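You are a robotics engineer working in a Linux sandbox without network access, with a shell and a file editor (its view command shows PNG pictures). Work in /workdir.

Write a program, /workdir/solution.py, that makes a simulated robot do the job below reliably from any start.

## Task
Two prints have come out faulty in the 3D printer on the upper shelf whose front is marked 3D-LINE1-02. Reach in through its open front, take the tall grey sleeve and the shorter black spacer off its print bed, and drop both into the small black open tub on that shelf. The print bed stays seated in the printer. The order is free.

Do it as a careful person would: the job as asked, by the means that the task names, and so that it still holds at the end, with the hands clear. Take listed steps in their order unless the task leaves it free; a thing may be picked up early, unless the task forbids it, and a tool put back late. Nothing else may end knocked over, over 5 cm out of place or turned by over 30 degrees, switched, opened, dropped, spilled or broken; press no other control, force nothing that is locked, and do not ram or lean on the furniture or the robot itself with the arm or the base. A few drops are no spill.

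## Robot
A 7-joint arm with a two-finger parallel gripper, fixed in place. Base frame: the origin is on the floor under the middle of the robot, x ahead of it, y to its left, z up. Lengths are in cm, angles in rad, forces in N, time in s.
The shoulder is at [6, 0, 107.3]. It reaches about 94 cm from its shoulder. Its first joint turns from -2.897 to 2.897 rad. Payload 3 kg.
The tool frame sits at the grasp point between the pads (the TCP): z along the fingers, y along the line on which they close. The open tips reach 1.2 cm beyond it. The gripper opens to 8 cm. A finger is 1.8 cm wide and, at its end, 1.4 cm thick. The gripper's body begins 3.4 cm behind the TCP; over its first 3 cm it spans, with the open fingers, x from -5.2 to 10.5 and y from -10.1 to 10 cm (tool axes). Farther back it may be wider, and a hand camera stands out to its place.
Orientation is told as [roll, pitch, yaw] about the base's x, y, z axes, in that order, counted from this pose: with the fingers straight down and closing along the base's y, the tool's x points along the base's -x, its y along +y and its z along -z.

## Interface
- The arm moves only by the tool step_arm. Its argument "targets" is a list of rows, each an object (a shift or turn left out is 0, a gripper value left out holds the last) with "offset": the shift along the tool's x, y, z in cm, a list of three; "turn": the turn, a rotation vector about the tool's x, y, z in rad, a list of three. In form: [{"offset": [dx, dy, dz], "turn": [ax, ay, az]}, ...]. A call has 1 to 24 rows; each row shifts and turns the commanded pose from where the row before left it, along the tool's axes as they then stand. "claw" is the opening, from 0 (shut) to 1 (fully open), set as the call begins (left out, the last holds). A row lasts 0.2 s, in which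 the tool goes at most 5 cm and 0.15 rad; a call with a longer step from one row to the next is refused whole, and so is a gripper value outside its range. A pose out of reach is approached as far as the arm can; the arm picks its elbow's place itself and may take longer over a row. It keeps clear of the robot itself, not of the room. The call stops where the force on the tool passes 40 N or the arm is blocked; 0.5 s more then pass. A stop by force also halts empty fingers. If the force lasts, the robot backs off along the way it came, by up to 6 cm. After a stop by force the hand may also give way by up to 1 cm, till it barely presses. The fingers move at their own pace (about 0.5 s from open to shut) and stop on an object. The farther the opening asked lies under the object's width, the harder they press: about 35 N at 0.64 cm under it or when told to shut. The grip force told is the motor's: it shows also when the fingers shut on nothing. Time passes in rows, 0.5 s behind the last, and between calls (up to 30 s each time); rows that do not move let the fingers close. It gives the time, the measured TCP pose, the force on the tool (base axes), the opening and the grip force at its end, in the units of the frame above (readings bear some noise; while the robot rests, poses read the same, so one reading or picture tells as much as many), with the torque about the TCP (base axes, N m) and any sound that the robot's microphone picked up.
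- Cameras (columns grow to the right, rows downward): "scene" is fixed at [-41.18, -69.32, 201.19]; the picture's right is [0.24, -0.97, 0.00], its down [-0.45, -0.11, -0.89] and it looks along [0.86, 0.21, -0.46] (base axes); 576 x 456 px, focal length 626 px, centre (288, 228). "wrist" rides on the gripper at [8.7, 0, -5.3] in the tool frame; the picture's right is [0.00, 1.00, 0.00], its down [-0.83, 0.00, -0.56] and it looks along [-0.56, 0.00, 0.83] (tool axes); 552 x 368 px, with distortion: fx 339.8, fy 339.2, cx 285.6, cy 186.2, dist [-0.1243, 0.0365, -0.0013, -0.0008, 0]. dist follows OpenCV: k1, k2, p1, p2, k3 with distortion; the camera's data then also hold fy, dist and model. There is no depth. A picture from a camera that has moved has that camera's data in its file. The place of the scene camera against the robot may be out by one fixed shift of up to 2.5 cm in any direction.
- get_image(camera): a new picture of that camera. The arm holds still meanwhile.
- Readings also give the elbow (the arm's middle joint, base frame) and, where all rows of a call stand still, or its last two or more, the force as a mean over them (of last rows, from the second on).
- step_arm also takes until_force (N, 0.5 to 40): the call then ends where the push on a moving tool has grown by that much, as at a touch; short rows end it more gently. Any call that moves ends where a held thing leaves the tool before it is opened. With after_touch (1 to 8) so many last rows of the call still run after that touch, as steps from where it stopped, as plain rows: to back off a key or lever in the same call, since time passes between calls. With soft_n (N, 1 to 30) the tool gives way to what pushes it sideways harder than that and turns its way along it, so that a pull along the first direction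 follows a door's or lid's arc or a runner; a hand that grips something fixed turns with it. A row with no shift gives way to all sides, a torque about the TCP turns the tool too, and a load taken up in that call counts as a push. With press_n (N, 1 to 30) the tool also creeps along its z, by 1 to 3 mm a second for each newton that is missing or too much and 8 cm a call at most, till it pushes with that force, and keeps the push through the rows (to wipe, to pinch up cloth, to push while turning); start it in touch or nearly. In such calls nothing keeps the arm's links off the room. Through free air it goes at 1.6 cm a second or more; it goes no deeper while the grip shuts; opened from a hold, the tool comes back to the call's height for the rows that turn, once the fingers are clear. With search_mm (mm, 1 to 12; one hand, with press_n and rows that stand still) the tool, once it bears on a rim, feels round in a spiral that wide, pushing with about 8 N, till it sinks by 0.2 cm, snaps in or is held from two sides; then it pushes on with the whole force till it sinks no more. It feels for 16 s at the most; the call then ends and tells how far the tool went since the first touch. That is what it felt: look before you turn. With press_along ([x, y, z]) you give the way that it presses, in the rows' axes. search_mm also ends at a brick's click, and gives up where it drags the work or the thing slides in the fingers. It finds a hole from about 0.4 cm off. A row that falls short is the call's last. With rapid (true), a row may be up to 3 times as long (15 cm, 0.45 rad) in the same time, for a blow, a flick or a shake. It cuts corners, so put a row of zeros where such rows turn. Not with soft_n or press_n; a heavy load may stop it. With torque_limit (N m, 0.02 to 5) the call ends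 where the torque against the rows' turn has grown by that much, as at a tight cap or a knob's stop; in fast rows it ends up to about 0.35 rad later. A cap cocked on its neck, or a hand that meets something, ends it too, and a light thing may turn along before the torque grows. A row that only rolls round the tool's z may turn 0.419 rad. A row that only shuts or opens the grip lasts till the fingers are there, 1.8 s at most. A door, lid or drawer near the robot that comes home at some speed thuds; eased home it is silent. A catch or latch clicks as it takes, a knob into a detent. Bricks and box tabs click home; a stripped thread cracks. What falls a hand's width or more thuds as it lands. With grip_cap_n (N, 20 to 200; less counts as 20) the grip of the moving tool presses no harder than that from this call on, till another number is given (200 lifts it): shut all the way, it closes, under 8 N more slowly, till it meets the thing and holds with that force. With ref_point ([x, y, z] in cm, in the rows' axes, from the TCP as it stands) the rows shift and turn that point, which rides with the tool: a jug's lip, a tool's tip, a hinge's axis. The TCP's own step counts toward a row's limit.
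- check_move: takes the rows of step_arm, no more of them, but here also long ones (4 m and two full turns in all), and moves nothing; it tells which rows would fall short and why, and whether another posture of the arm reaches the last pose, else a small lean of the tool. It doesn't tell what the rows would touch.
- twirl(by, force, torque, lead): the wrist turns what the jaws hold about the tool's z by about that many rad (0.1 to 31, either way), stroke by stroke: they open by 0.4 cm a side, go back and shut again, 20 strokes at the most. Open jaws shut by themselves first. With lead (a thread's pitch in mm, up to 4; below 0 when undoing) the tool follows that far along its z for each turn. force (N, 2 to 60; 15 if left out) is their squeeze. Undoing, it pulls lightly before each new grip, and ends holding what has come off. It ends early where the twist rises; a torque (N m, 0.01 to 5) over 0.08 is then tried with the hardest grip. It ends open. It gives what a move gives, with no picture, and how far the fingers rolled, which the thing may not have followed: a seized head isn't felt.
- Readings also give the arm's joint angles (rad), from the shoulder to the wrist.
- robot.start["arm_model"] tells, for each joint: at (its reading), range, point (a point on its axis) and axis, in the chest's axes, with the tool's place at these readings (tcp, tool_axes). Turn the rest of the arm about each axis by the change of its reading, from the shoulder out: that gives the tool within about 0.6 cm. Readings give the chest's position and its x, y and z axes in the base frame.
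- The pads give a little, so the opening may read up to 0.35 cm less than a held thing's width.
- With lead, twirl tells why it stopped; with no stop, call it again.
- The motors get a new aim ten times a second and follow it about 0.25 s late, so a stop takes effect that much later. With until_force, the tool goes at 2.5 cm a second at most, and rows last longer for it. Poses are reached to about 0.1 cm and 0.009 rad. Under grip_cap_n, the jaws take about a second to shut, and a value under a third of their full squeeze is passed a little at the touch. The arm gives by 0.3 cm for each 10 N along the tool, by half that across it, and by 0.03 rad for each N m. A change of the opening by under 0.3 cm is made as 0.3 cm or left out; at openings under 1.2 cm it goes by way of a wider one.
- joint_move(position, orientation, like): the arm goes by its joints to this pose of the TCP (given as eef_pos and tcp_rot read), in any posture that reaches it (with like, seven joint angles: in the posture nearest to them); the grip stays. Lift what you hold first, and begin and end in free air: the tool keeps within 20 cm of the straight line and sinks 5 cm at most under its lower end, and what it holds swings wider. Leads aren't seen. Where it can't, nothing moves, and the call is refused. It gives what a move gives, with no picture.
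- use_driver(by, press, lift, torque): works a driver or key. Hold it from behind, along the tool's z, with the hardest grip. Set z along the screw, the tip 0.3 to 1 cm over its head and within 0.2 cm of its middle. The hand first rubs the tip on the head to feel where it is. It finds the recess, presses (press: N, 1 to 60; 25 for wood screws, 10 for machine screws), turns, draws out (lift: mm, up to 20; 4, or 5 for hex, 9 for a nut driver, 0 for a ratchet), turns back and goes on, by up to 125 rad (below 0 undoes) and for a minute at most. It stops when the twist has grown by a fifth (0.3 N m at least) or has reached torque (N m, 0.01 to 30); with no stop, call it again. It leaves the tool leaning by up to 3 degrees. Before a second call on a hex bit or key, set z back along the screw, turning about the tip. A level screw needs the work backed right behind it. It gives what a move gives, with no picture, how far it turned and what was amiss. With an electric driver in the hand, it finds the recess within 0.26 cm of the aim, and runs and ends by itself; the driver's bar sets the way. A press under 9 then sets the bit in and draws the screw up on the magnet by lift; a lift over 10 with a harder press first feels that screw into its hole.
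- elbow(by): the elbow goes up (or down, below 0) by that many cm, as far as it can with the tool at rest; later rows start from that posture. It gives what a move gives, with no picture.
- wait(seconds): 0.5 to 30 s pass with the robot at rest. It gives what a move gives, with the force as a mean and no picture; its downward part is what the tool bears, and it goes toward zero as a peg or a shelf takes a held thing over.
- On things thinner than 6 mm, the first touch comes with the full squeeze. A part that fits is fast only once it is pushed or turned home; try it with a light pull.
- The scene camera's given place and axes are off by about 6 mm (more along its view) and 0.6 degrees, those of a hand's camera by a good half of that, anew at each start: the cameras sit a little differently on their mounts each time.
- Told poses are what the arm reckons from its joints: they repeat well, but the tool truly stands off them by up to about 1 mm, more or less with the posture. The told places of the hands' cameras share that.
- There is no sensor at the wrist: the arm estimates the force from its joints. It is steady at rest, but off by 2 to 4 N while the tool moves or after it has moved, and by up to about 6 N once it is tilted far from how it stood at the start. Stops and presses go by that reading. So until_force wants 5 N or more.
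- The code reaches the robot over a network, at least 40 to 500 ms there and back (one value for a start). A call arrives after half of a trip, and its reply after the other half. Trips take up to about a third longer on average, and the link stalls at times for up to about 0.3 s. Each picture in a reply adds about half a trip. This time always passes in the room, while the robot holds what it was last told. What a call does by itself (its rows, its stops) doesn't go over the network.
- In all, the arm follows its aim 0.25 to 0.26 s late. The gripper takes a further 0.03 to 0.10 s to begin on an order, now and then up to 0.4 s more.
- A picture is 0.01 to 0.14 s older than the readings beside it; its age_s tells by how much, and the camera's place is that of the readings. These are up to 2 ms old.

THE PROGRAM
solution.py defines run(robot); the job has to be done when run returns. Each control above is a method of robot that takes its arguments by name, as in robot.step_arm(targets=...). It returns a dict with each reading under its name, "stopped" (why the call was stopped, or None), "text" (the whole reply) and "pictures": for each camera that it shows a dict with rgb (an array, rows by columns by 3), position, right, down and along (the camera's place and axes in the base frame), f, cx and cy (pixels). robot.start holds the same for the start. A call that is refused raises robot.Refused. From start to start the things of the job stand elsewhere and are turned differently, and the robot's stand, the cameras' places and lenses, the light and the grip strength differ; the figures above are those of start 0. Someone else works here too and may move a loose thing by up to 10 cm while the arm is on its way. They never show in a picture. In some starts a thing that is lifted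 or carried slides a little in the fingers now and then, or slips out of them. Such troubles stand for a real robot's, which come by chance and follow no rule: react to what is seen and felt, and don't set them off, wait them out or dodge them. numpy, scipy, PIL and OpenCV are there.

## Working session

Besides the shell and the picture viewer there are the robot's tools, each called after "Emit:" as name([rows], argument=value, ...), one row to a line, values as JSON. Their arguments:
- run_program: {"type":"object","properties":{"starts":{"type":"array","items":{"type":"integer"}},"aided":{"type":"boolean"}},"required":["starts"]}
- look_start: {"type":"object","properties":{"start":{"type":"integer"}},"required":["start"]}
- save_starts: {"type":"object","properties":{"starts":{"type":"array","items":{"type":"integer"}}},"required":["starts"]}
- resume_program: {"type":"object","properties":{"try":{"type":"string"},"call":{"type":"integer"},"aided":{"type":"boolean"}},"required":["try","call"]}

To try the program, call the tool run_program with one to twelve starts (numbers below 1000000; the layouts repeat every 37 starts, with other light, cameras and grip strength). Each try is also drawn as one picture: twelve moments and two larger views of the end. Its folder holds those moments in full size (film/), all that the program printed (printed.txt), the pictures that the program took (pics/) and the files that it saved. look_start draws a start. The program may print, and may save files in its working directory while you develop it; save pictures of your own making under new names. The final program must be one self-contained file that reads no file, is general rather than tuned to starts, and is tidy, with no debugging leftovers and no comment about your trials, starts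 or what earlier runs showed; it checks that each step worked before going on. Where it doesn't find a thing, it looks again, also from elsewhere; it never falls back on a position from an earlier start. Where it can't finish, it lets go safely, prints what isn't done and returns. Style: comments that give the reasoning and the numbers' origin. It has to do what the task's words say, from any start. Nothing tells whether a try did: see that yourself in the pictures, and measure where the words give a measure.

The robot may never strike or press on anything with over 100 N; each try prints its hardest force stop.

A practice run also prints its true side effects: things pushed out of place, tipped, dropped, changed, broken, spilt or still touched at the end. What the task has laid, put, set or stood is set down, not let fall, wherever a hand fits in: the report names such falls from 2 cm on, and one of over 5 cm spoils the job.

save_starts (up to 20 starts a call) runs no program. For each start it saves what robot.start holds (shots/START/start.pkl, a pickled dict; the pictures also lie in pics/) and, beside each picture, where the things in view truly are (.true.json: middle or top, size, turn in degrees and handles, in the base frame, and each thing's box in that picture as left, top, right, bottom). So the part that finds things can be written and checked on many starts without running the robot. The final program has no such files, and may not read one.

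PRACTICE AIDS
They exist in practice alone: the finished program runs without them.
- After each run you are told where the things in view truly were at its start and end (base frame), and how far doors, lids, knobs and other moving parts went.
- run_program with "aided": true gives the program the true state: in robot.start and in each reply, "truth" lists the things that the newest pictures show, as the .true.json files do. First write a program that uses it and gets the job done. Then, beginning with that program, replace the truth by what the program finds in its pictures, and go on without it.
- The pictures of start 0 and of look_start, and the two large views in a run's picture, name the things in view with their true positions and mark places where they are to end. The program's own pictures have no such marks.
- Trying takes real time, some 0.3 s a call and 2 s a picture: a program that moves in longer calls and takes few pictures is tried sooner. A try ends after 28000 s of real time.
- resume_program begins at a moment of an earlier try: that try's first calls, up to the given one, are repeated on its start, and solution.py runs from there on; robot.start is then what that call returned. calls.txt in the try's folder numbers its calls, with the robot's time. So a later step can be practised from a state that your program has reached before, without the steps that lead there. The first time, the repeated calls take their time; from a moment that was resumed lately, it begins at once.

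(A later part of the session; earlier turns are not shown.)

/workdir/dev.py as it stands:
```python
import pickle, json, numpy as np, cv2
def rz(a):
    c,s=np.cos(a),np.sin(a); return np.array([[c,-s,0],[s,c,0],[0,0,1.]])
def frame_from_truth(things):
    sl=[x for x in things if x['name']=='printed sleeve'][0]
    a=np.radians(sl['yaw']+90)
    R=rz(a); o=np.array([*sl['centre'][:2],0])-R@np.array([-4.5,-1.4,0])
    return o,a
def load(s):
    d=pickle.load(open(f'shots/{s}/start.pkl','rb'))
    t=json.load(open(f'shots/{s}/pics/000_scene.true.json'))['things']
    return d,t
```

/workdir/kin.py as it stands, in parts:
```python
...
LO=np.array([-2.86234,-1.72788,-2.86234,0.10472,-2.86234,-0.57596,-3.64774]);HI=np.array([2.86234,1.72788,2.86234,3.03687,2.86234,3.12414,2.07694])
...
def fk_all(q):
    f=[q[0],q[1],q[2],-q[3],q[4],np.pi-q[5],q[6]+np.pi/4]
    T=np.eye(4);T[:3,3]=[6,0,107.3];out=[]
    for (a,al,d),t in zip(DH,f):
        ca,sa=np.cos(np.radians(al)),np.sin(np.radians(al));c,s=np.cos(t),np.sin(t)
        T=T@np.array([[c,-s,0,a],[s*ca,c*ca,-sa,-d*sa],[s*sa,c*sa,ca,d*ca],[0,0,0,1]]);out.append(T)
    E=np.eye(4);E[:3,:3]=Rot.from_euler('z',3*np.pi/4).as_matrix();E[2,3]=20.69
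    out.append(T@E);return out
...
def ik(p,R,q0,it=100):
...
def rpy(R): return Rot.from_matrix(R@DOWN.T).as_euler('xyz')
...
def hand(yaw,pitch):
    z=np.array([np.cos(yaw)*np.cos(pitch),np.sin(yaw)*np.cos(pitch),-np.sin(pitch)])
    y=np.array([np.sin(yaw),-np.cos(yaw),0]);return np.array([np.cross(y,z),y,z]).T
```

View /workdir/view/b.png

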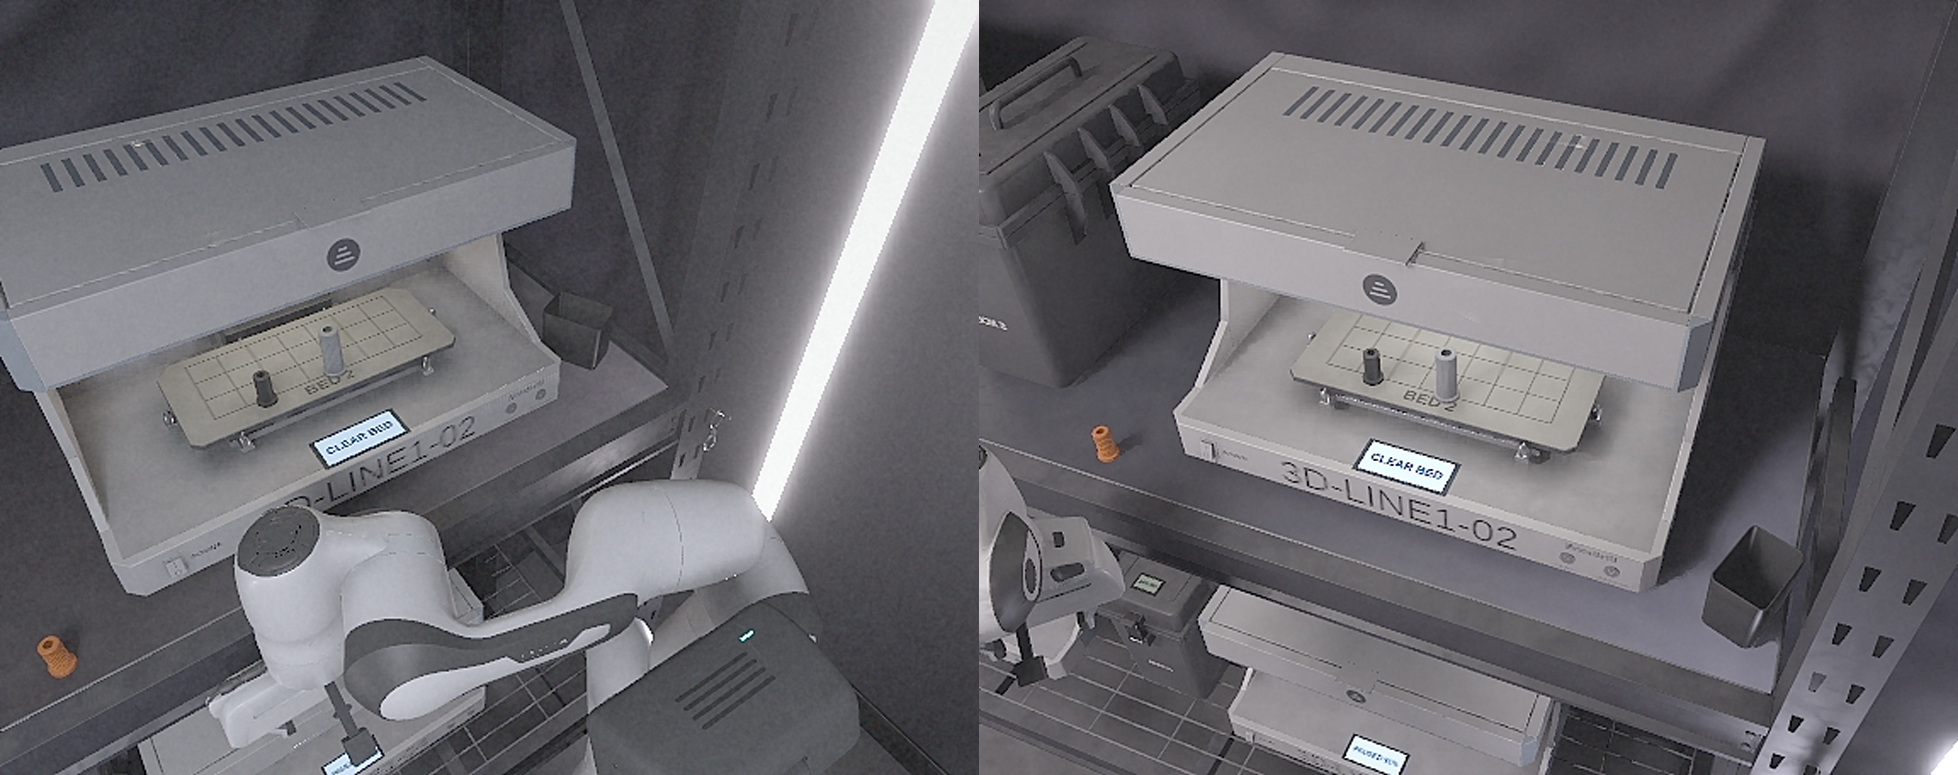

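```bash
cd /workdir; cat >> kin.py <<'E'
BALLS=[(0,0,-8,0,6),(0,0,-3,0,6.2),(0,0,0,-12,6.2),(0,0,0,-17,6.2),
(1,0,0,3,6),(1,0,0,7.5,5.8),(1,0,-12,0,6),(1,0,-17,0,6),
(2,0,0,-6,5.7),(2,0,0,-10,6),(2,8.25,6,0,5.5),(2,8.25,2,0,5.7),(2,4,3,-3,5.7),
(3,0,0,2,5.7),(3,0,0,6,5.5),(3,-8.25,9.5,0,5.8),(3,-8.25,6,0,5.7),(3,-4,3,3,5.7),
(4,0,3.5,0,5.3),(4,0,8,0,5),(4,0,0,-22,5.8),(4,0,4.5,-18,4.5),(4,0,7.5,-14,3.5),(4,0,8.5,-10,3.5),(4,0,9,-6,3.7),
(5,0,0,1,5.2),(5,8.8,3.7,0,4.7),(5,8.8,0,0,4.7),(5,8.8,-1.5,0,4.7),(5,4.4,1,1,5),
(6,0,0,7.5,4.6),(6,3,3,8,3),(6,4.7,4.7,8.3,2.6)]
BALLS+=[(7,0,y,z,3.2) for y in(-7.5,-2.5,2.5,7.5) for z in(-6,-8)]+[(7,8.9,0,-6,2.6),(7,5.5,0,-8,2)]+[(7,0,y,z,1.4) for y in(-4.8,4.8) for z in (0,-2)]
BALLS=np.array(BALLS,float)
def balls(q):
    F=np.array(fk_all(q))[BALLS[:,0].astype(int)]
    return np.einsum('nij,nj->ni',F[:,:3,:3],BALLS[:,1:4])+F[:,:3,3],BALLS[:,4]
E
cat >> dev.py <<'E'
def project(cam,P):
    P=np.atleast_2d(P)-cam['position'];R=np.array([cam['right'],cam['down'],cam['along']]);c=P@R.T
    x,y=c[:,0]/c[:,2],c[:,1]/c[:,2]
    if 'dist' in cam:
        k1,k2,p1,p2,k3=cam['dist'];r=x*x+y*y;g=1+k1*r+k2*r*r+k3*r**3
        x,y=x*g+2*p1*x*y+p2*(r+2*x*x),y*g+p1*(r+2*y*y)+2*p2*x*y
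    return np.c_[cam['f']*x+cam['cx'],cam.get('fy',cam['f'])*y+cam['cy']],c[:,2]
def ray(cam,uv):
    K=np.array([[cam['f'],0,cam['cx']],[0,cam.get('fy',cam['f']),cam['cy']],[0,0,1]])
    n=cv2.undistortPointsIter(np.array(uv,float).reshape(-1,1,2),K,np.array(cam.get('dist',np.zeros(5)),float),None,None,(3,30,1e-8)).reshape(-1,2)
    d=np.c_[n,np.ones(len(n))]@np.array([cam['right'],cam['down'],cam['along']]);return d/np.linalg.norm(d,axis=1)[:,None]
def show(cam,g=0.6,z=1):
    im=(255*(cam['rgb']/255.)**g).astype(np.uint8)[:,:,::-1].copy()
    return cv2.resize(im,None,fx=z,fy=z,interpolation=cv2.INTER_CUBIC)
def local(cam,o,a):
    R=rz(a);c=dict(cam);c['position']=R.T@(np.array(cam['position'])-o)
    for k in('right','down','along'):c[k]=R.T@np.array(cam[k])
    return c
E
cat > plan1.py <<'E'
from dev import *; from kin import *
d,t=load(23);o,a=frame_from_truth(t)
q=np.array(d['joint angles']);out=[]
views=[(-42,0,150,0,0),(-36,0,150,0,0),(-34,0,150,0,-25),(-36,0,165,0,0),(-36,18,155,-25,0),(-40,35,155,0,-5),(-36,0,150,0,0),(-36,-18,155,25,0),(-36,-22,155,-25,0),(-34,-32,155,-10,0),(-34,-30,165,-15,20),(-38,-22,155,-45,-25),(-45,-20,150,-70,-20),(-42,-10,135,-30,-5),(-42,0,125,0,10),(-42,0,150,0,0),(-42,0,170,-20,-50)]
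for u,v,z,yw,pt in views:
    p=o+rz(a)@np.array([u,v,z]);R=hand(a+np.radians(yw),np.radians(pt))
    best=None
    rng=np.random.default_rng(0)
    for k in range(40):
        s=ik(p,R,q if k==0 else np.clip(q+rng.normal(0,1,7),LO,HI))
        if s is None:continue
        clr=min((-26-((b-o)@rz(a))[:,0]-r).min() for b,r in (balls(q+(s-q)*f) for f in np.linspace(0,1,20)))
        clv=min((((b-o)@rz(a))[:,1]-r).min() for b,r in (balls(q+(s-q)*f) for f in np.linspace(0,1,20)))
        c=np.linalg.norm(s-q)+10*max(0,2-clr)+abs(s[2])
        if best is None or c<best[0]:best=(c,s,clr,clv)
    if best is None: print('none',u,v,z);continue
    q=best[1];print((u,v,z,yw,pt),np.round(q,2),round(best[2],1),round(best[3],1));out.append((p.round(2).tolist(),rpy(R).round(4).tolist(),q.round(3).tolist()))
open('solution.py','w').write('''import pickle
V=%r
def run(robot):
    log=[]
    for p,r,q in V:
        try: x=robot.joint_move(position=p,orientation=r,like=q)
        except robot.Refused as e: print('refused',e);continue
        print(x['text'].replace('\\n',' | '));print('   like',q)
        if x['stopped']:break
        w=robot.get_image(camera='wrist');s=robot.get_image(camera='scene')
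        log.append((w,s));pickle.dump(log,open('log.pkl','wb'))
    print(list(w.keys()))
'''%out)
E
python3 plan1.py
```

```text
(-42, 0, 150, 0, 0) [ 0.42 -1.17 -0.36  2.47 -1.05  0.3  -2.46] 4.4 -20.7
(-36, 0, 150, 0, 0) [ 0.36 -0.95 -0.39  2.38 -1.06  0.13 -2.4 ] 8.6 -20.7
(-34, 0, 150, 0, -25) [ 1.03 -1.22 -0.65  2.33 -2.55  0.52 -1.43] 6.6 -31.5
(-36, 0, 165, 0, 0) [ 1.46 -1.13 -0.43  1.86 -1.61  1.08 -2.42] 6.4 -31.5
(-36, 18, 155, -25, 0) [ 1.05 -0.68 -0.16  2.03 -1.62  1.35 -1.79] 6.6 -30.4
(-40, 35, 155, 0, -5) [ 1.06 -0.56 -0.04  1.98 -1.61  1.01 -1.69] 6.6 -17.8
(-36, 0, 150, 0, 0) [ 0.96 -1.21 -0.54  2.32 -1.6   0.64 -2.19] 8.2 -30.4
(-36, -18, 155, 25, 0) [ 1.55 -1.68 -0.47  1.93 -1.24  1.05 -3.09] 6.6 -40.9
(-36, -22, 155, -25, 0) [ 1.39 -1.53 -0.5   2.08 -2.05  1.29 -2.45] 6.5 -40.9
(-34, -32, 155, -10, 0) [ 1.56 -1.68 -0.46  1.83 -1.88  1.17 -2.89] 5.8 -41.5
(-34, -30, 165, -15, 20) [ 1.81 -1.19 -0.29  1.24 -1.93  1.69 -2.97] 4.4 -41.9
(-38, -22, 155, -45, -25) [ 1.44 -1.68 -0.59  2.3  -2.79  1.31 -2.29] 4.5 -39.1
(-45, -20, 150, -70, -20) [ 1.26 -1.54 -0.58  2.55 -2.81  1.87 -2.22] 7.2 -38.3
(-42, -10, 135, -30, -5) [ 0.83 -1.68 -0.61  2.83 -2.16  1.17 -1.92] 10.4 -34.8
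(-42, 0, 125, 0, 10) [ 0.65 -1.68 -0.79  2.98 -1.76  0.66 -2.2 ] 12.0 -31.9
(-42, 0, 150, 0, 0) [ 0.88 -1.35 -0.43  2.42 -1.46  0.7  -2.27] 12.9 -30.7
(-42, 0, 170, -20, -50) [ 0.98 -1.02 -0.4   2.04 -2.72  0.8  -1.42] 11.9 -30.5<sys>:0: UserWarning: Gimbal lock detected. Setting third angle to zero since it is not possible to uniquely determine all angles.
```

Emit:
run_program(starts=[23], aided=true)

```text
start 23: the program ran to its end; ended at 63 s after 49 calls; force stops 0; side effects: none; picture: runs/004_start23/film.png
truly, at the start (base frame, cm): printed sleeve middle [77.0, -5.0, 151.7], turned -90.0 degrees; purge tub middle [69.7, -39.0, 142.8], turned -2.0 degrees; printed spacer middle [76.5, 4.0, 150.5], turned -90.0 degrees; upper right printer start key middle [65.0, -23.4, 141.7], slid to -0.0 (shut 0.0, open 0.2); upper right printer bed-down key middle [65.0, -28.2, 141.7], slid to -0.0 (shut 0.0, open 0.2); upper right printer power switch middle [64.7, 20.2, 142.0], turned to 11.0 degrees (shut -11.0, open 11.0); print bed middle [81.5, -3.6, 148.1], turned -90.0 degrees; upper right printer bed lift middle [85.1, -3.6, 146.6], slid to -0.0 (shut -0.2, open 16.9); printed spacer middle [62.0, 33.0, 140.9], turned -90.0 degrees
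truly, at the end (base frame, cm): printed sleeve middle [77.0, -5.0, 151.7], turned -90.0 degrees; purge tub middle [69.7, -39.0, 142.8], turned -2.0 degrees; printed spacer middle [76.5, 4.0, 150.5], turned -90.0 degrees; upper right printer top lid middle [80.3, -3.6, 175.2], turned to -0.0 degrees (shut 0.0, open 100.0); upper right printer start key middle [65.0, -23.4, 141.7], slid to -0.0 (shut 0.0, open 0.2); upper right printer power switch middle [64.7, 20.2, 142.0], turned to 11.0 degrees (shut -11.0, open 11.0)
truly, parts that move: upper right printer start key slides from 0 (shut) to 2 (open) mm: -0 at the start, -0 to -0 on the way, -0 at the end; upper right printer bed-down key slides from 0 (shut) to 2 (open) mm: -0 at the start, -0 to -0 on the way, -0 at the end; upper right printer power switch turns from -11 (shut) to 11 (open) degrees: 11 at the start, 11 to 11 on the way, 11 at the end; upper right printer bed lift slides from -2 (shut) to 169 (open) mm: -0 at the start, -0 to -0 on the way, -0 at the end; upper right printer top lid turns from 0 (shut) to 100 (open) degrees: -0 at the start, -0 to -0 on the way, -0 at the end; upper right printer print head slides from -211 (shut) to 211 (open) mm: -205 at the start, -205 to -205 on the way, -205 at the end; upper right dry box latch turns from 0 (shut) to 80 (open) degrees: 0 at the start, 0 to 0 on the way, 0 at the end; snap hook gate turns from 0 (shut) to 40 (open) degrees: -0 at the start, -0 to -0 on the way, -0 at the end
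 -0.73, -0.304, 2.103, -2.463, 0.45, -1.0] | elbow: [-9.41, -0.42, 136.1] | chest position: [-0.0, 0.0, 107.31] | chest axes: [[1.0, 0.0, 0.0], [0.0, 1.0, 0.0], [0.0, 0.0, 1.0]]
   like [1.44, -1.678, -0.59, 2.301, -2.792, 1.309, -2.291]
clock: 49.1 | eef_pos: [36.52, -23.58, 150.02] | tcp_rot: [3.141, 1.22, -1.224] | force: [-3.2, 0.2, -1.7] | torque: [-0.43, -0.27, 0.19] | grip_width: 8.0 | finger_force: 0.1 | joint angles: [0.468, -1.101, -0.394, 2.471, -2.257, 1.401, -1.677] | elbow: [-14.69, -13.99, 128.4] | chest position: [-0.0, 0.0, 107.31] | chest axes: [[1.0, 0.0, 0.0], [0.0, 1.0, 0.0], [0.0, 0.0, 1.0]]
   like [1.256, -1.544, -0.579, 2.552, -2.812, 1.872, -2.222]
clock: 52.4 | eef_pos: [39.46, -13.6, 134.96] | tcp_rot: [-3.122, 1.478, -0.508] | force: [-3.0, 0.0, 1.1] | torque: [-0.03, -0.16, -0.13] | grip_width: 8.0 | finger_force: 0.0 | joint angles: [0.045, -1.204, -0.367, 2.73, -2.089, 0.435, -1.417] | elbow: [-20.6, -4.21, 125.8] | chest position: [-0.01, 0.0, 107.31] | chest axes: [[1.0, 0.0, 0.0], [0.0, 1.0, 0.0], [0.0, 0.0, 1.0]]
   like [0.833, -1.678, -0.607, 2.835, -2.163, 1.167, -1.921]
clock: 55.1 | eef_pos: [39.52, -3.6, 125.03] | tcp_rot: [-0.007, 1.398, 3.138] | force: [-1.5, 2.1, 0.9] | torque: [-0.28, 0.08, -0.36] | grip_width: 8.0 | finger_force: 0.0 | joint angles: [0.009, -1.11, -0.45, 2.805, -2.117, -0.14, -1.452] | elbow: [-18.99, -3.8, 127.98] | chest position: [-0.0, 0.01, 107.31] | chest axes: [[1.0, 0.0, 0.0], [0.0, 1.0, 0.0], [0.0, 0.0, 1.0]]
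   like [0.645, -1.678, -0.791, 2.985, -1.765, 0.657, -2.198]
clock: 58.4 | eef_pos: [39.53, -3.55, 150.02] | tcp_rot: [0.708, 1.569, -2.433] | force: [-3.5, 2.1, 0.0] | torque: [-0.21, -0.03, -0.6] | grip_width: 8.0 | finger_force: 0.1 | joint angles: [0.834, -1.325, -0.424, 2.424, -1.431, 0.663, -2.276] | elbow: [-10.8, -23.6, 122.29] | chest position: [0.01, 0.0, 107.31] | chest axes: [[1.0, 0.0, 0.0], [0.0, 1.0, 0.0], [0.0, 0.0, 1.0]]
   like [0.882, -1.346, -0.427, 2.424, -1.464, 0.705, -2.268]
clock: 62.1 | eef_pos: [39.52, -3.6, 170.07] | tcp_rot: [-3.138, 0.698, -0.351] | force: [-3.7, 2.3, -1.3] | torque: [-0.08, 0.21, -0.49] | grip_width: 8.0 | finger_force: 0.0 | joint angles: [0.89, -0.984, -0.377, 2.026, -2.714, 0.77, -1.346] | elbow: [-5.5, -19.1, 131.18] | chest position: [-0.0, 0.0, 107.31] | chest axes: [[1.0, 0.0, 0.0], [0.0, 1.0, 0.0], [0.0, 0.0, 1.0]]
   like [0.979, -1.019, -0.4, 2.036, -2.724, 0.796, -1.418]
['stopped', 'text', 'taken', 'truth', 'pictures']
```

```bash
cd /workdir; ls runs/004_start23; cut -c1-330 runs/004_start23/printed.txt | sed 's/| force.*joint angles/ q/; s/| chest.*//' ; head -8 runs/004_start23/calls.txt; python3 - <<'E'
from dev import *
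L=pickle.load(open('runs/004_start23/log.pkl','rb'))
print(L[0][0]['text'],L[0][0]['taken'])
ims=[]
for i,(w,s) in enumerate(L):
    im=show(w['pictures']['wrist']);cv2.putText(im,str(i),(5,25),0,0.9,(0,255,255),2);ims.append(im)
while len(ims)<18: ims.append(ims[0]*0)
cv2.imwrite('view/a.png',np.vstack([np.hstack(ims[i*3:i*3+3]) for i in range(3)]))
cv2.imwrite('view/b.png',np.vstack([np.hstack(ims[i*3:i*3+3]) for i in range(3,6)]))
E
```

```text
calls.txt
film
film.png
log.pkl
pics
printed.txt
solution.py
clock: 4.1 | eef_pos: [39.48, -3.57, 149.97] | tcp_rot: [1.54, 1.567, -1.599]  q: [-0.269, -0.824, -0.133, 2.023, -2.379, -0.534, -0.798] | elbow: [-11.29, 3.59, 134.79] 
   like [0.422, -1.17, -0.36, 2.47, -1.046, 0.303, -2.458]
clock: 6.5 | eef_pos: [45.54, -3.6, 149.98] | tcp_rot: [0.985, 1.567, -2.155]  q: [-0.389, -0.679, -0.07, 2.002, -2.08, -0.515, -1.054] | elbow: [-6.59, 4.6, 137.09] 
   like [0.356, -0.945, -0.39, 2.377, -1.059, 0.131, -2.402]
refused it found no way there; nothing moved
clock: 11.0 | eef_pos: [45.49, -3.58, 164.97] | tcp_rot: [-0.864, 1.569, 2.279]  q: [0.941, -0.922, -0.447, 1.885, -1.173, 0.674, -2.494] | elbow: [-3.28, -18.8, 132.29] 
   like [1.456, -1.128, -0.43, 1.864, -1.609, 1.083, -2.419]
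clock: 13.9 | eef_pos: [45.46, 14.42, 155.05] | tcp_rot: [-1.388, 1.571, 1.318]  q: [0.972, -0.672, -0.117, 2.03, -1.588, 1.307, -1.785] | elbow: [-0.7, -11.5, 137.11] 
   like [1.048, -0.679, -0.156, 2.031, -1.622, 1.348, -1.788]
clock: 16.4 | eef_pos: [41.47, 31.43, 154.99] | tcp_rot: [-3.122, 1.484, 0.017]  q: [1.058, -0.557, -0.04, 1.981, -1.606, 1.016, -1.686] | elbow: [1.49, -8.62, 138.51] 
   like [1.057, -0.556, -0.041, 1.982, -1.606, 1.013, -1.687]
clock: 19.5 | eef_pos: [45.53, -3.66, 150.02] | tcp_rot: [0.885, 1.566, -2.257]  q: [0.627, -1.042, -0.489, 2.334, -1.36, 0.339, -2.241] | elbow: [-10.9, -17.0, 129.49] 
   like [0.961, -1.213, -0.541, 2.324, -1.596, 0.642, -2.187]
clock: 26.8 | eef_pos: [45.5, -21.56, 155.01] | tcp_rot: [0.623, 1.571, -2.077]  q: [-0.663, -0.52, -0.154, 1.913, 1.436, 1.253, 1.751] | elbow: [-1.59, 4.29, 138.81] 
   like [1.552, -1.678, -0.474, 1.926, -1.24, 1.051, -3.093]
clock: 34.2 | eef_pos: [45.53, -25.56, 154.99] | tcp_rot: [0.332, 1.567, 3.033]  q: [0.384, -0.855, -0.642, 2.056, -1.309, 0.339, -2.346] | elbow: [-10.2, -11.9, 132.99] 
   like [1.39, -1.529, -0.502, 2.084, -2.051, 1.293, -2.453]
clock: 37.2 | eef_pos: [47.5, -35.62, 154.99] | tcp_rot: [-0.127, 1.567, 2.838]  q: [0.836, -1.054, -0.92, 1.861, -0.979, 0.38, -3.009] | elbow: [-5.9, -23.01, 127.21] 
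   like [1.564, -1.678, -0.457, 1.831, -1.877, 1.167, -2.886]
clock: 40.9 | eef_pos: [47.49, -33.53, 165.02] | tcp_rot: [0.01, 1.224, 2.892]  q: [1.724, -1.162, -0.36, 1.241, -1.817, 1.625, -2.96] | elbow: [12.8, -25.21, 127.0] 
   like [1.808, -1.188, -0.292, 1.243, -1.928, 1.694, -2.973]
clock: 45.9 | eef_pos: [43.44, -25.61, 155.01] | tcp_rot: [3.14, 1.133, -0.785]  q: [-0.138, -0.73, -0.304, 2.103, -2.463, 0.45, -1.0] | elbow: [-9.41, -0.42, 136.1] 
   like [1.44, -1.678, -0.59, 2.301, -2.792, 1.309, -2.291]
clock: 49.1 | eef_pos: [36.52, -23.58, 150.02] | tcp_rot: [3.141, 1.22, -1.224]  q: [0.468, -1.101, -0.394, 2.471, -2.257, 1.401, -1.677] | elbow: [-14.69, -13.99, 128.4] 
   like [1.256, -1.544, -0.579, 2.552, -2.812, 1.872, -2.222]
clock: 52.4 | eef_pos: [39.46, -13.6, 134.96] | tcp_rot: [-3.122, 1.478, -0.508]  q: [0.045, -1.204, -0.367, 2.73, -2.089, 0.435, -1.417] | elbow: [-20.6, -4.21, 125.8] 
   like [0.833, -1.678, -0.607, 2.835, -2.163, 1.167, -1.921]
clock: 55.1 | eef_pos: [39.52, -3.6, 125.03] | tcp_rot: [-0.007, 1.398, 3.138]  q: [0.009, -1.11, -0.45, 2.805, -2.117, -0.14, -1.452] | elbow: [-18.99, -3.8, 127.98] 
   like [0.645, -1.678, -0.791, 2.985, -1.765, 0.657, -2.198]
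clock: 58.4 | eef_pos: [39.53, -3.55, 150.02] | tcp_rot: [0.708, 1.569, -2.433]  q: [0.834, -1.325, -0.424, 2.424, -1.431, 0.663, -2.276] | elbow: [-10.8, -23.6, 122.29] 
   like [0.882, -1.346, -0.427, 2.424, -1.464, 0.705, -2.268]
clock: 62.1 | eef_pos: [39.52, -3.6, 170.07] | tcp_rot: [-3.138, 0.698, -0.351]  q: [0.89, -0.984, -0.377, 2.026, -2.714, 0.77, -1.346] | elbow: [-5.5, -19.1, 131.18] 
   like [0.979, -1.019, -0.4, 2.036, -2.724, 0.796, -1.418]
['stopped', 'text', 'taken', 'truth', 'pictures']
1 4.1 s joint_move
2 4.5 s get_image
3 5.0 s get_image
4 6.5 s joint_move
5 6.9 s get_image
6 7.4 s get_image
7 11.0 s joint_move
8 11.3 s get_image
taken 
```

View /workdir/view/a.png

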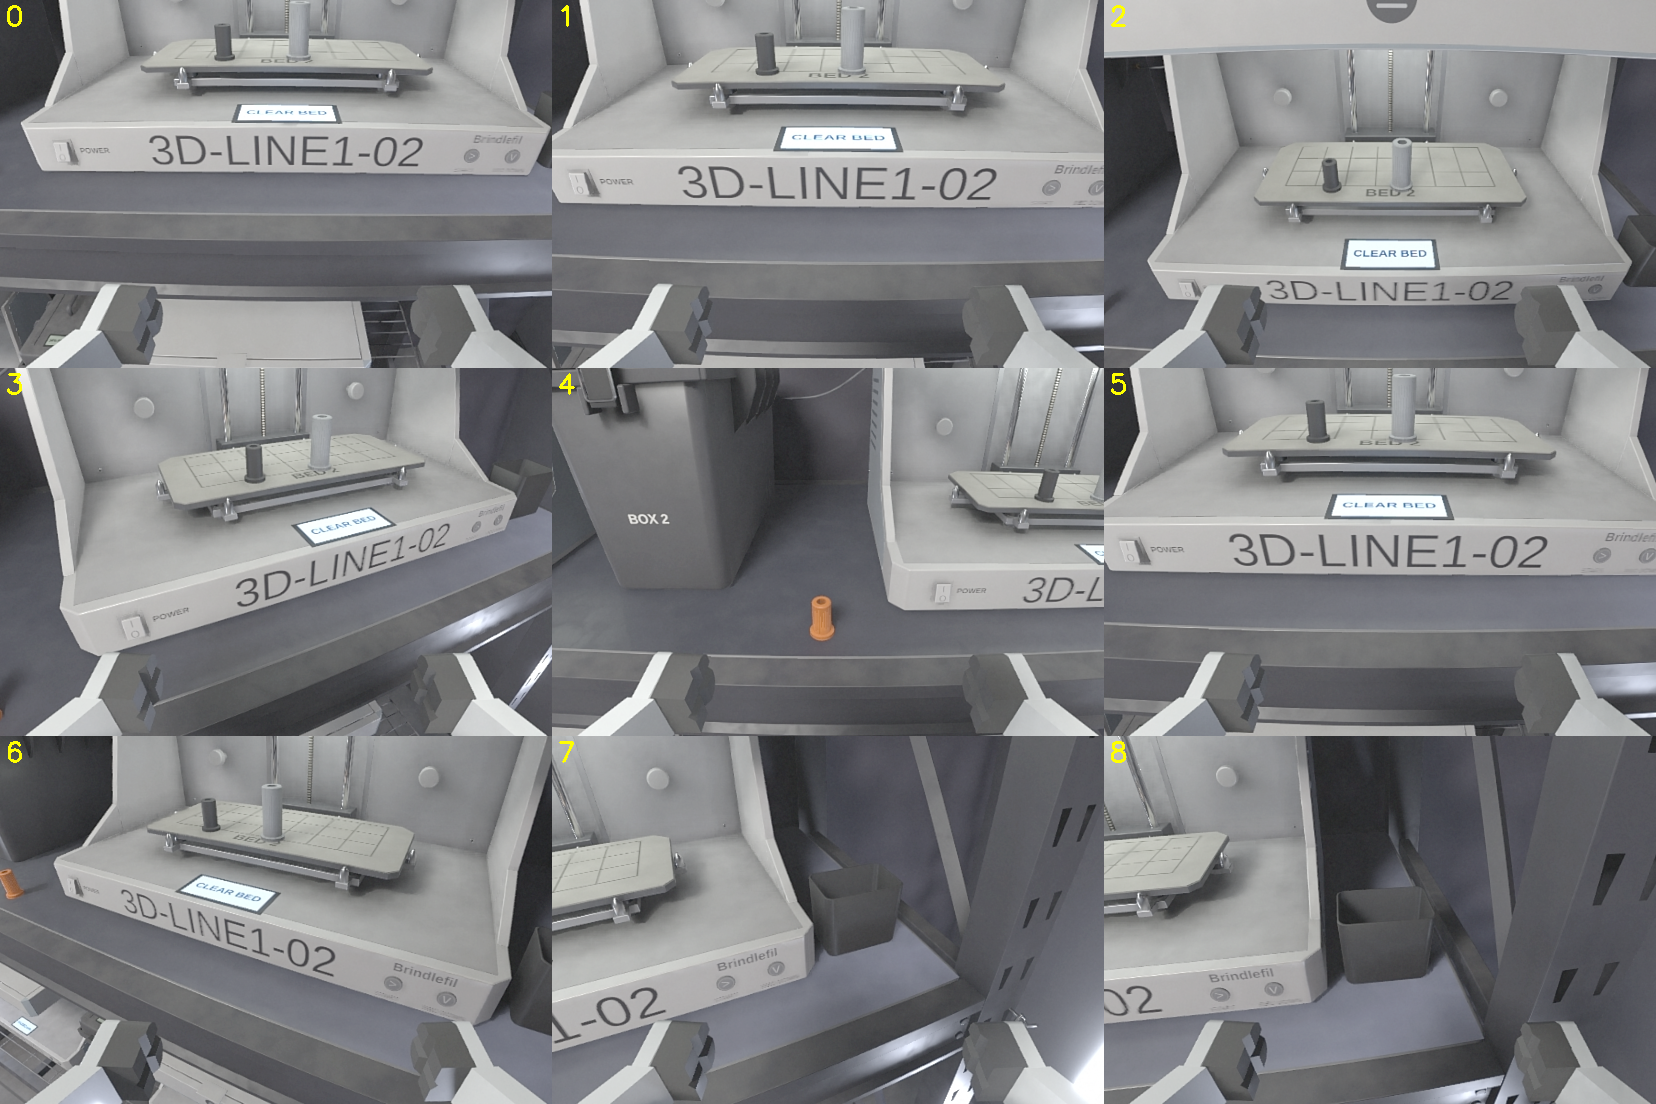

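View /workdir/view/b.png

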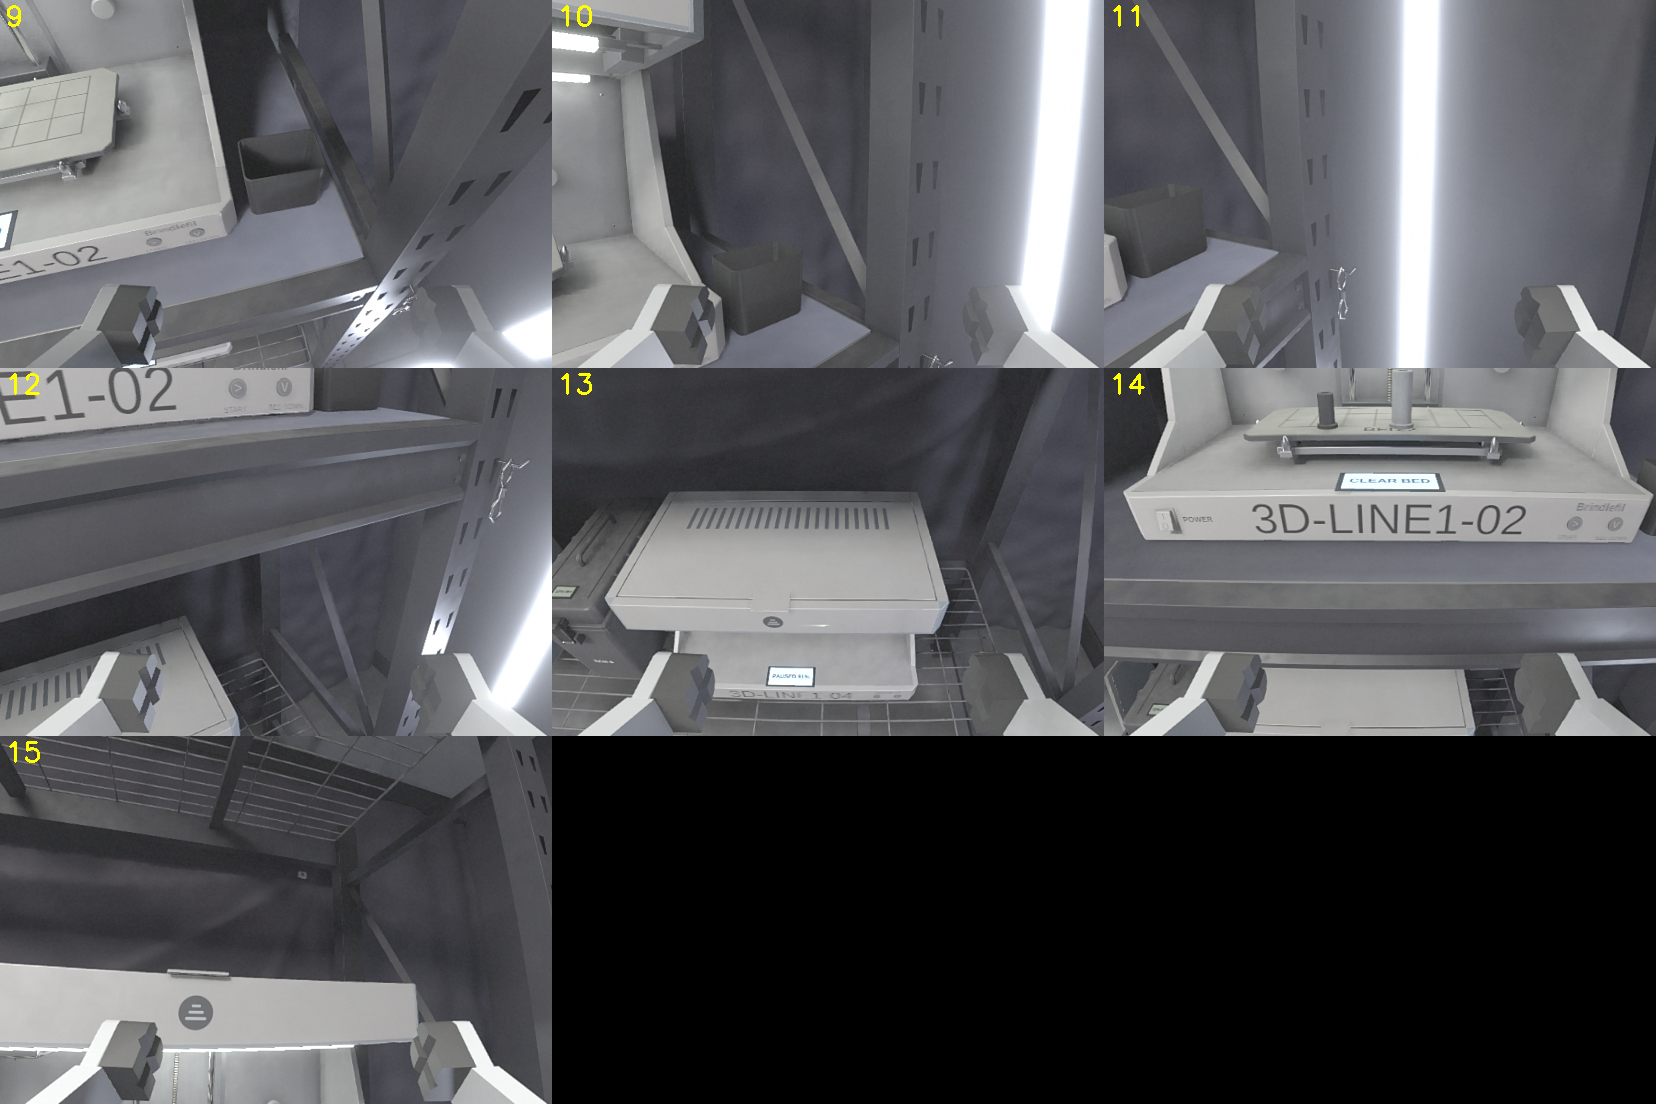

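```bash
cd /workdir; cat >> dev.py <<'E'
def rectify(cam,org,ex,ey,w,h,ppc,g=0.6):
    xs,ys=np.meshgrid(np.arange(int(w*ppc))/ppc,np.arange(int(h*ppc))/ppc)
    P=np.array(org)+xs.reshape(-1,1)*np.array(ex)+ys.reshape(-1,1)*np.array(ey)
    uv,z=project(cam,P);
    c=(P-cam['position'])@np.array([cam['right'],cam['down'],cam['along']]).T
    uv[(z<=0)|(np.hypot(c[:,0],c[:,1])>1.4*z)]=-10
    m=uv.reshape(*xs.shape,2).astype(np.float32)
    return cv2.remap(show(cam,g),m[...,0],m[...,1],cv2.INTER_CUBIC)
def ticks(im,x0,sx,y0,sy,ppc,step=5):
    h,w=im.shape[:2]
    for k in range(-300,300):
        x=(k-x0)*sx*ppc;y=(k-y0)*sy*ppc
        if 0<=x<w:
            cv2.line(im,(int(round(x)),0),(int(round(x)),12 if k%step==0 else 5),(0,255,255),1)
            if k%step==0:cv2.putText(im,str(k),(int(x)-10,26),0,0.4,(0,255,255),1)
        if 0<=y<h:
            cv2.line(im,(0,int(round(y))),(12 if k%step==0 else 5,int(round(y))),(0,255,255),1)
            if k%step==0:cv2.putText(im,str(k),(14,int(y)+4),0,0.4,(0,255,255),1)
    return im
def tri(obs):
    A=np.zeros((3,3));b=np.zeros(3)
    for c,uv in obs:
        d=ray(c,[uv])[0];M=np.eye(3)-np.outer(d,d);A+=M;b+=M@c['position']
    P=np.linalg.solve(A,b);return P.round(2),[round(float(np.linalg.norm(project(c,P)[0][0]-uv)),1) for c,uv in obs]
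E
python3 - <<'E'
from dev import *
L=pickle.load(open('runs/004_start23/log.pkl','rb'));d,t=load(23);o,a=frame_from_truth(t)
C=[local(w['pictures']['wrist'],o,a) for w,s in L]
def T(*ob): return tri([(C[i],np.array([x-(i%3)*552,y-((i%9)//3)*368],float)) for i,x,y in ob])
print('sleeve top',T((2,1402,143),(3,322,418),(6,271,787),(1,852,8)))
print('spacer top',T((2,1329,160),(3,254,447),(6,208,801),(1,764,34),(4,1050,470)))
print('bed-down key',T((0,512,156),(1,1097,188),(3,498,521),(6,446,999),(7,776,968),(8,1273,989),(9,197,233),(12,284,386)))
print('start key',T((0,471,156),(1,1051,188),(3,476,526),(6,393,983),(7,725,983),(8,1220,995),(9,153,242),(12,237,387)))
print('shelf corner',T((7,958,978),(8,1482,1040),(9,362,257),(10,869,331),(11,1277,253)))
print('side wall knee R',T((2,1591,169),(7,775,852),(10,666,226),(0,500,52),(9,212,157)))
print('roof corner R low',T((10,702,36),(15,417,1040)))
print('knob R',T((2,1498,98),(6,428,777),(7,657,778),(8,1226,776)))
print('hook',T((11,1343,290),(12,503,485)))
cv2.imwrite('view/a.png',np.vstack([ticks(rectify(C[i],[-16.5,34,147],[0,-1,0],[0,0,-1],68,11,24),34,-1,147,-1,24) for i in (0,14,6,3)]))
E
```

```text
sleeve top (array([ -4.7 ,  -1.36, 154.87]), [0.5, 0.7, 0.4, 1.1])
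spacer top (array([ -4.93,   7.62, 152.48]), [1.5, 1.4, 1.1, 0.8, 1.1])
bed-down key (array([-16.64, -24.55, 141.79]), [0.3, 0.8, 1.3, 0.7, 1.1, 0.7, 0.7, 1.8])
start key (array([-16.61, -19.74, 141.81]), [1.1, 1.1, 0.3, 0.2, 0.5, 0.6, 0.7, 1.8])
shelf corner (array([-22.94, -42.09, 139.  ]), [1.0, 1.9, 0.6, 0.9, 1.0])
side wall knee R (array([ -8.55, -26.5 , 150.44]), [25.4, 12.1, 6.8, 15.9, 40.2])
roof corner R low (array([-15.11, -28.31, 168.53]), [3.7, 2.4])
knob R (array([ 11.32, -17.5 , 155.08]), [0.5, 1.1, 1.1, 0.5])
hook (array([-28.05, -48.18, 131.78]), [0.3, 0.3])
```

View /workdir/view/a.png

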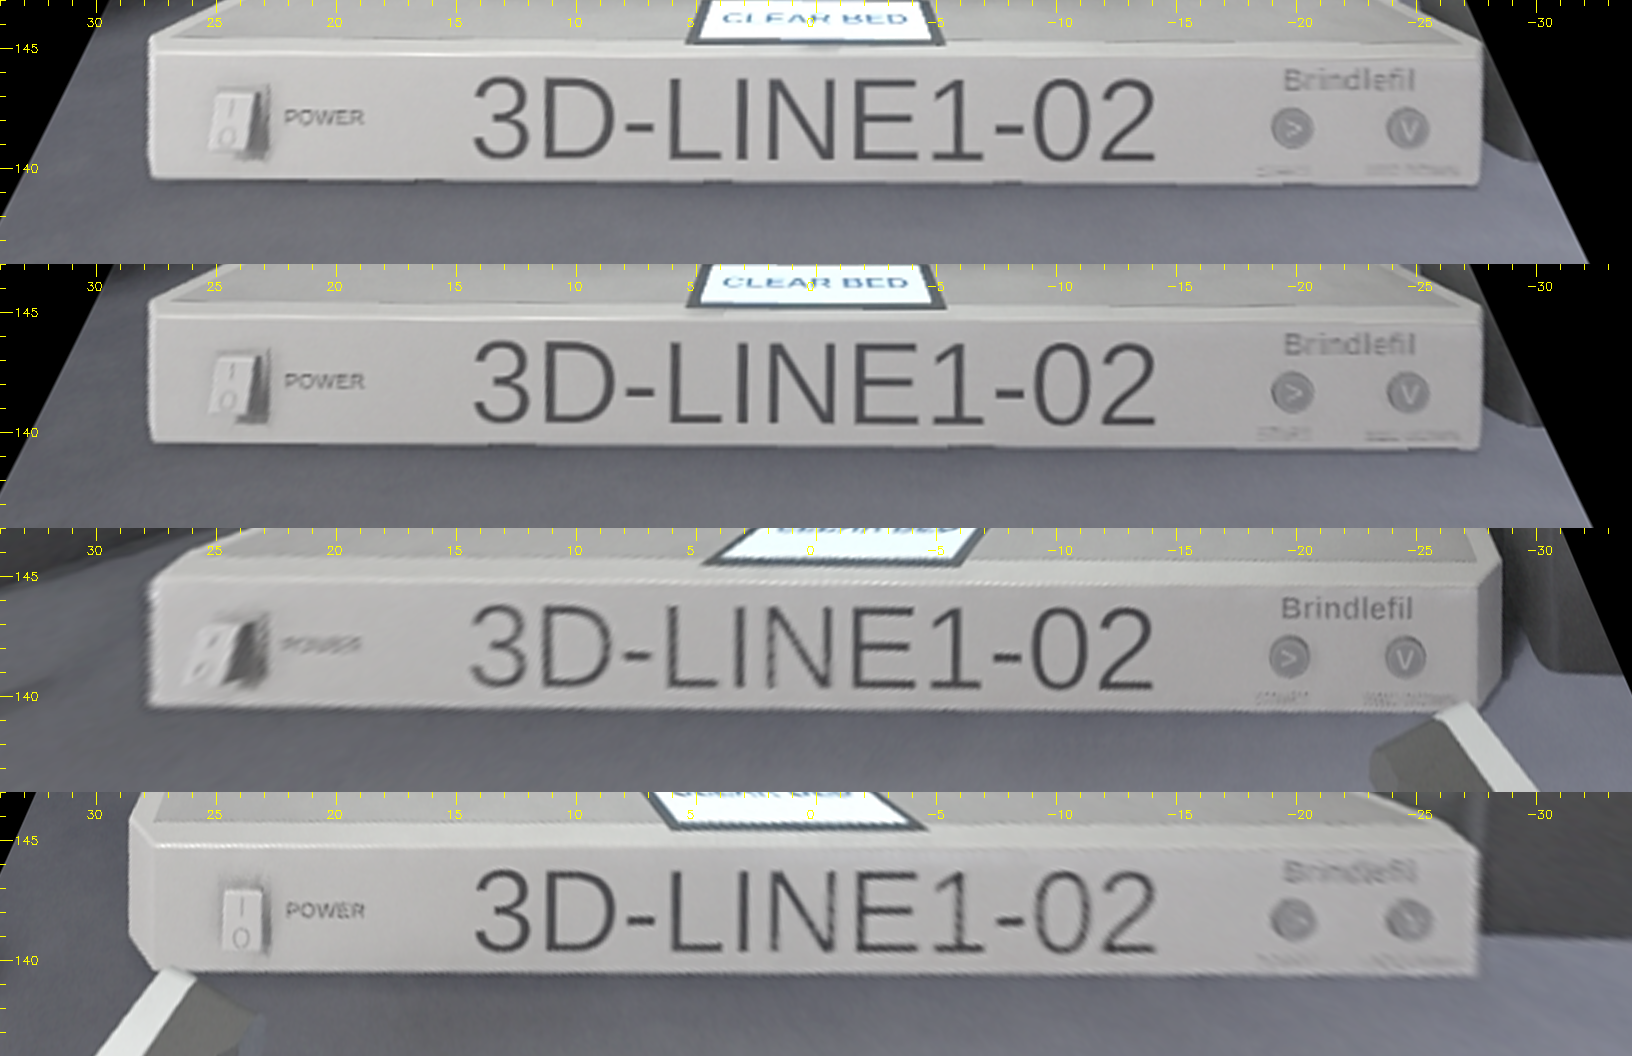

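```bash
cd /workdir; python3 - <<'E'
from dev import *
L=pickle.load(open('runs/004_start23/log.pkl','rb'));d,t=load(23);o,a=frame_from_truth(t)
C=[local(w['pictures']['wrist'],o,a) for w,s in L]
def top(i,z,u0,u1,v0,v1,ppc,g=.6): return ticks(rectify(C[i],[u1,v0,z],[0,-1,0],[-1,0,0],v0-v1,u1-u0,ppc,g),v0,-1,u1,-1,ppc)
r1=np.hstack([top(i,148.5,-11,11,20,-20,20,1) for i in (2,3)])
r2=np.hstack([top(i,144.8,-18,-8,10,-10,20,1) for i in (2,3,6,5)])
r3=np.hstack([top(i,138.9,-30,0,-22,-54,12.5) for i in (7,8,9,10)])
cv2.imwrite('view/a.png',np.vstack([r1,r2,r3]))
def side(i,v,u0,u1,z0,z1,ppc,g=.6): return ticks(rectify(C[i],[u1,v,z1],[-1,0,0],[0,0,-1],u1-u0,z1-z0,ppc,g),u1,-1,z1,-1,ppc)
def front(i,u,v0,v1,z0,z1,ppc,g=.6): return ticks(rectify(C[i],[u,v0,z1],[0,-1,0],[0,0,-1],v0-v1,z1-z0,ppc,g),v0,-1,z1,-1,ppc)
r1=np.hstack([side(i,-28,-20,20,137,177,10) for i in (2,7,10,3)])
r2=np.hstack([side(i,-42,-32,18,132,182,8) for i in (7,9,10,11)])
r3=np.hstack([front(i,-26.5,-30,-62,120,160,10) for i in (7,8,10,11,12)])
cv2.imwrite('view/b.png',np.vstack([r1,r2,r3]))
E
```

```text
(no output)
```

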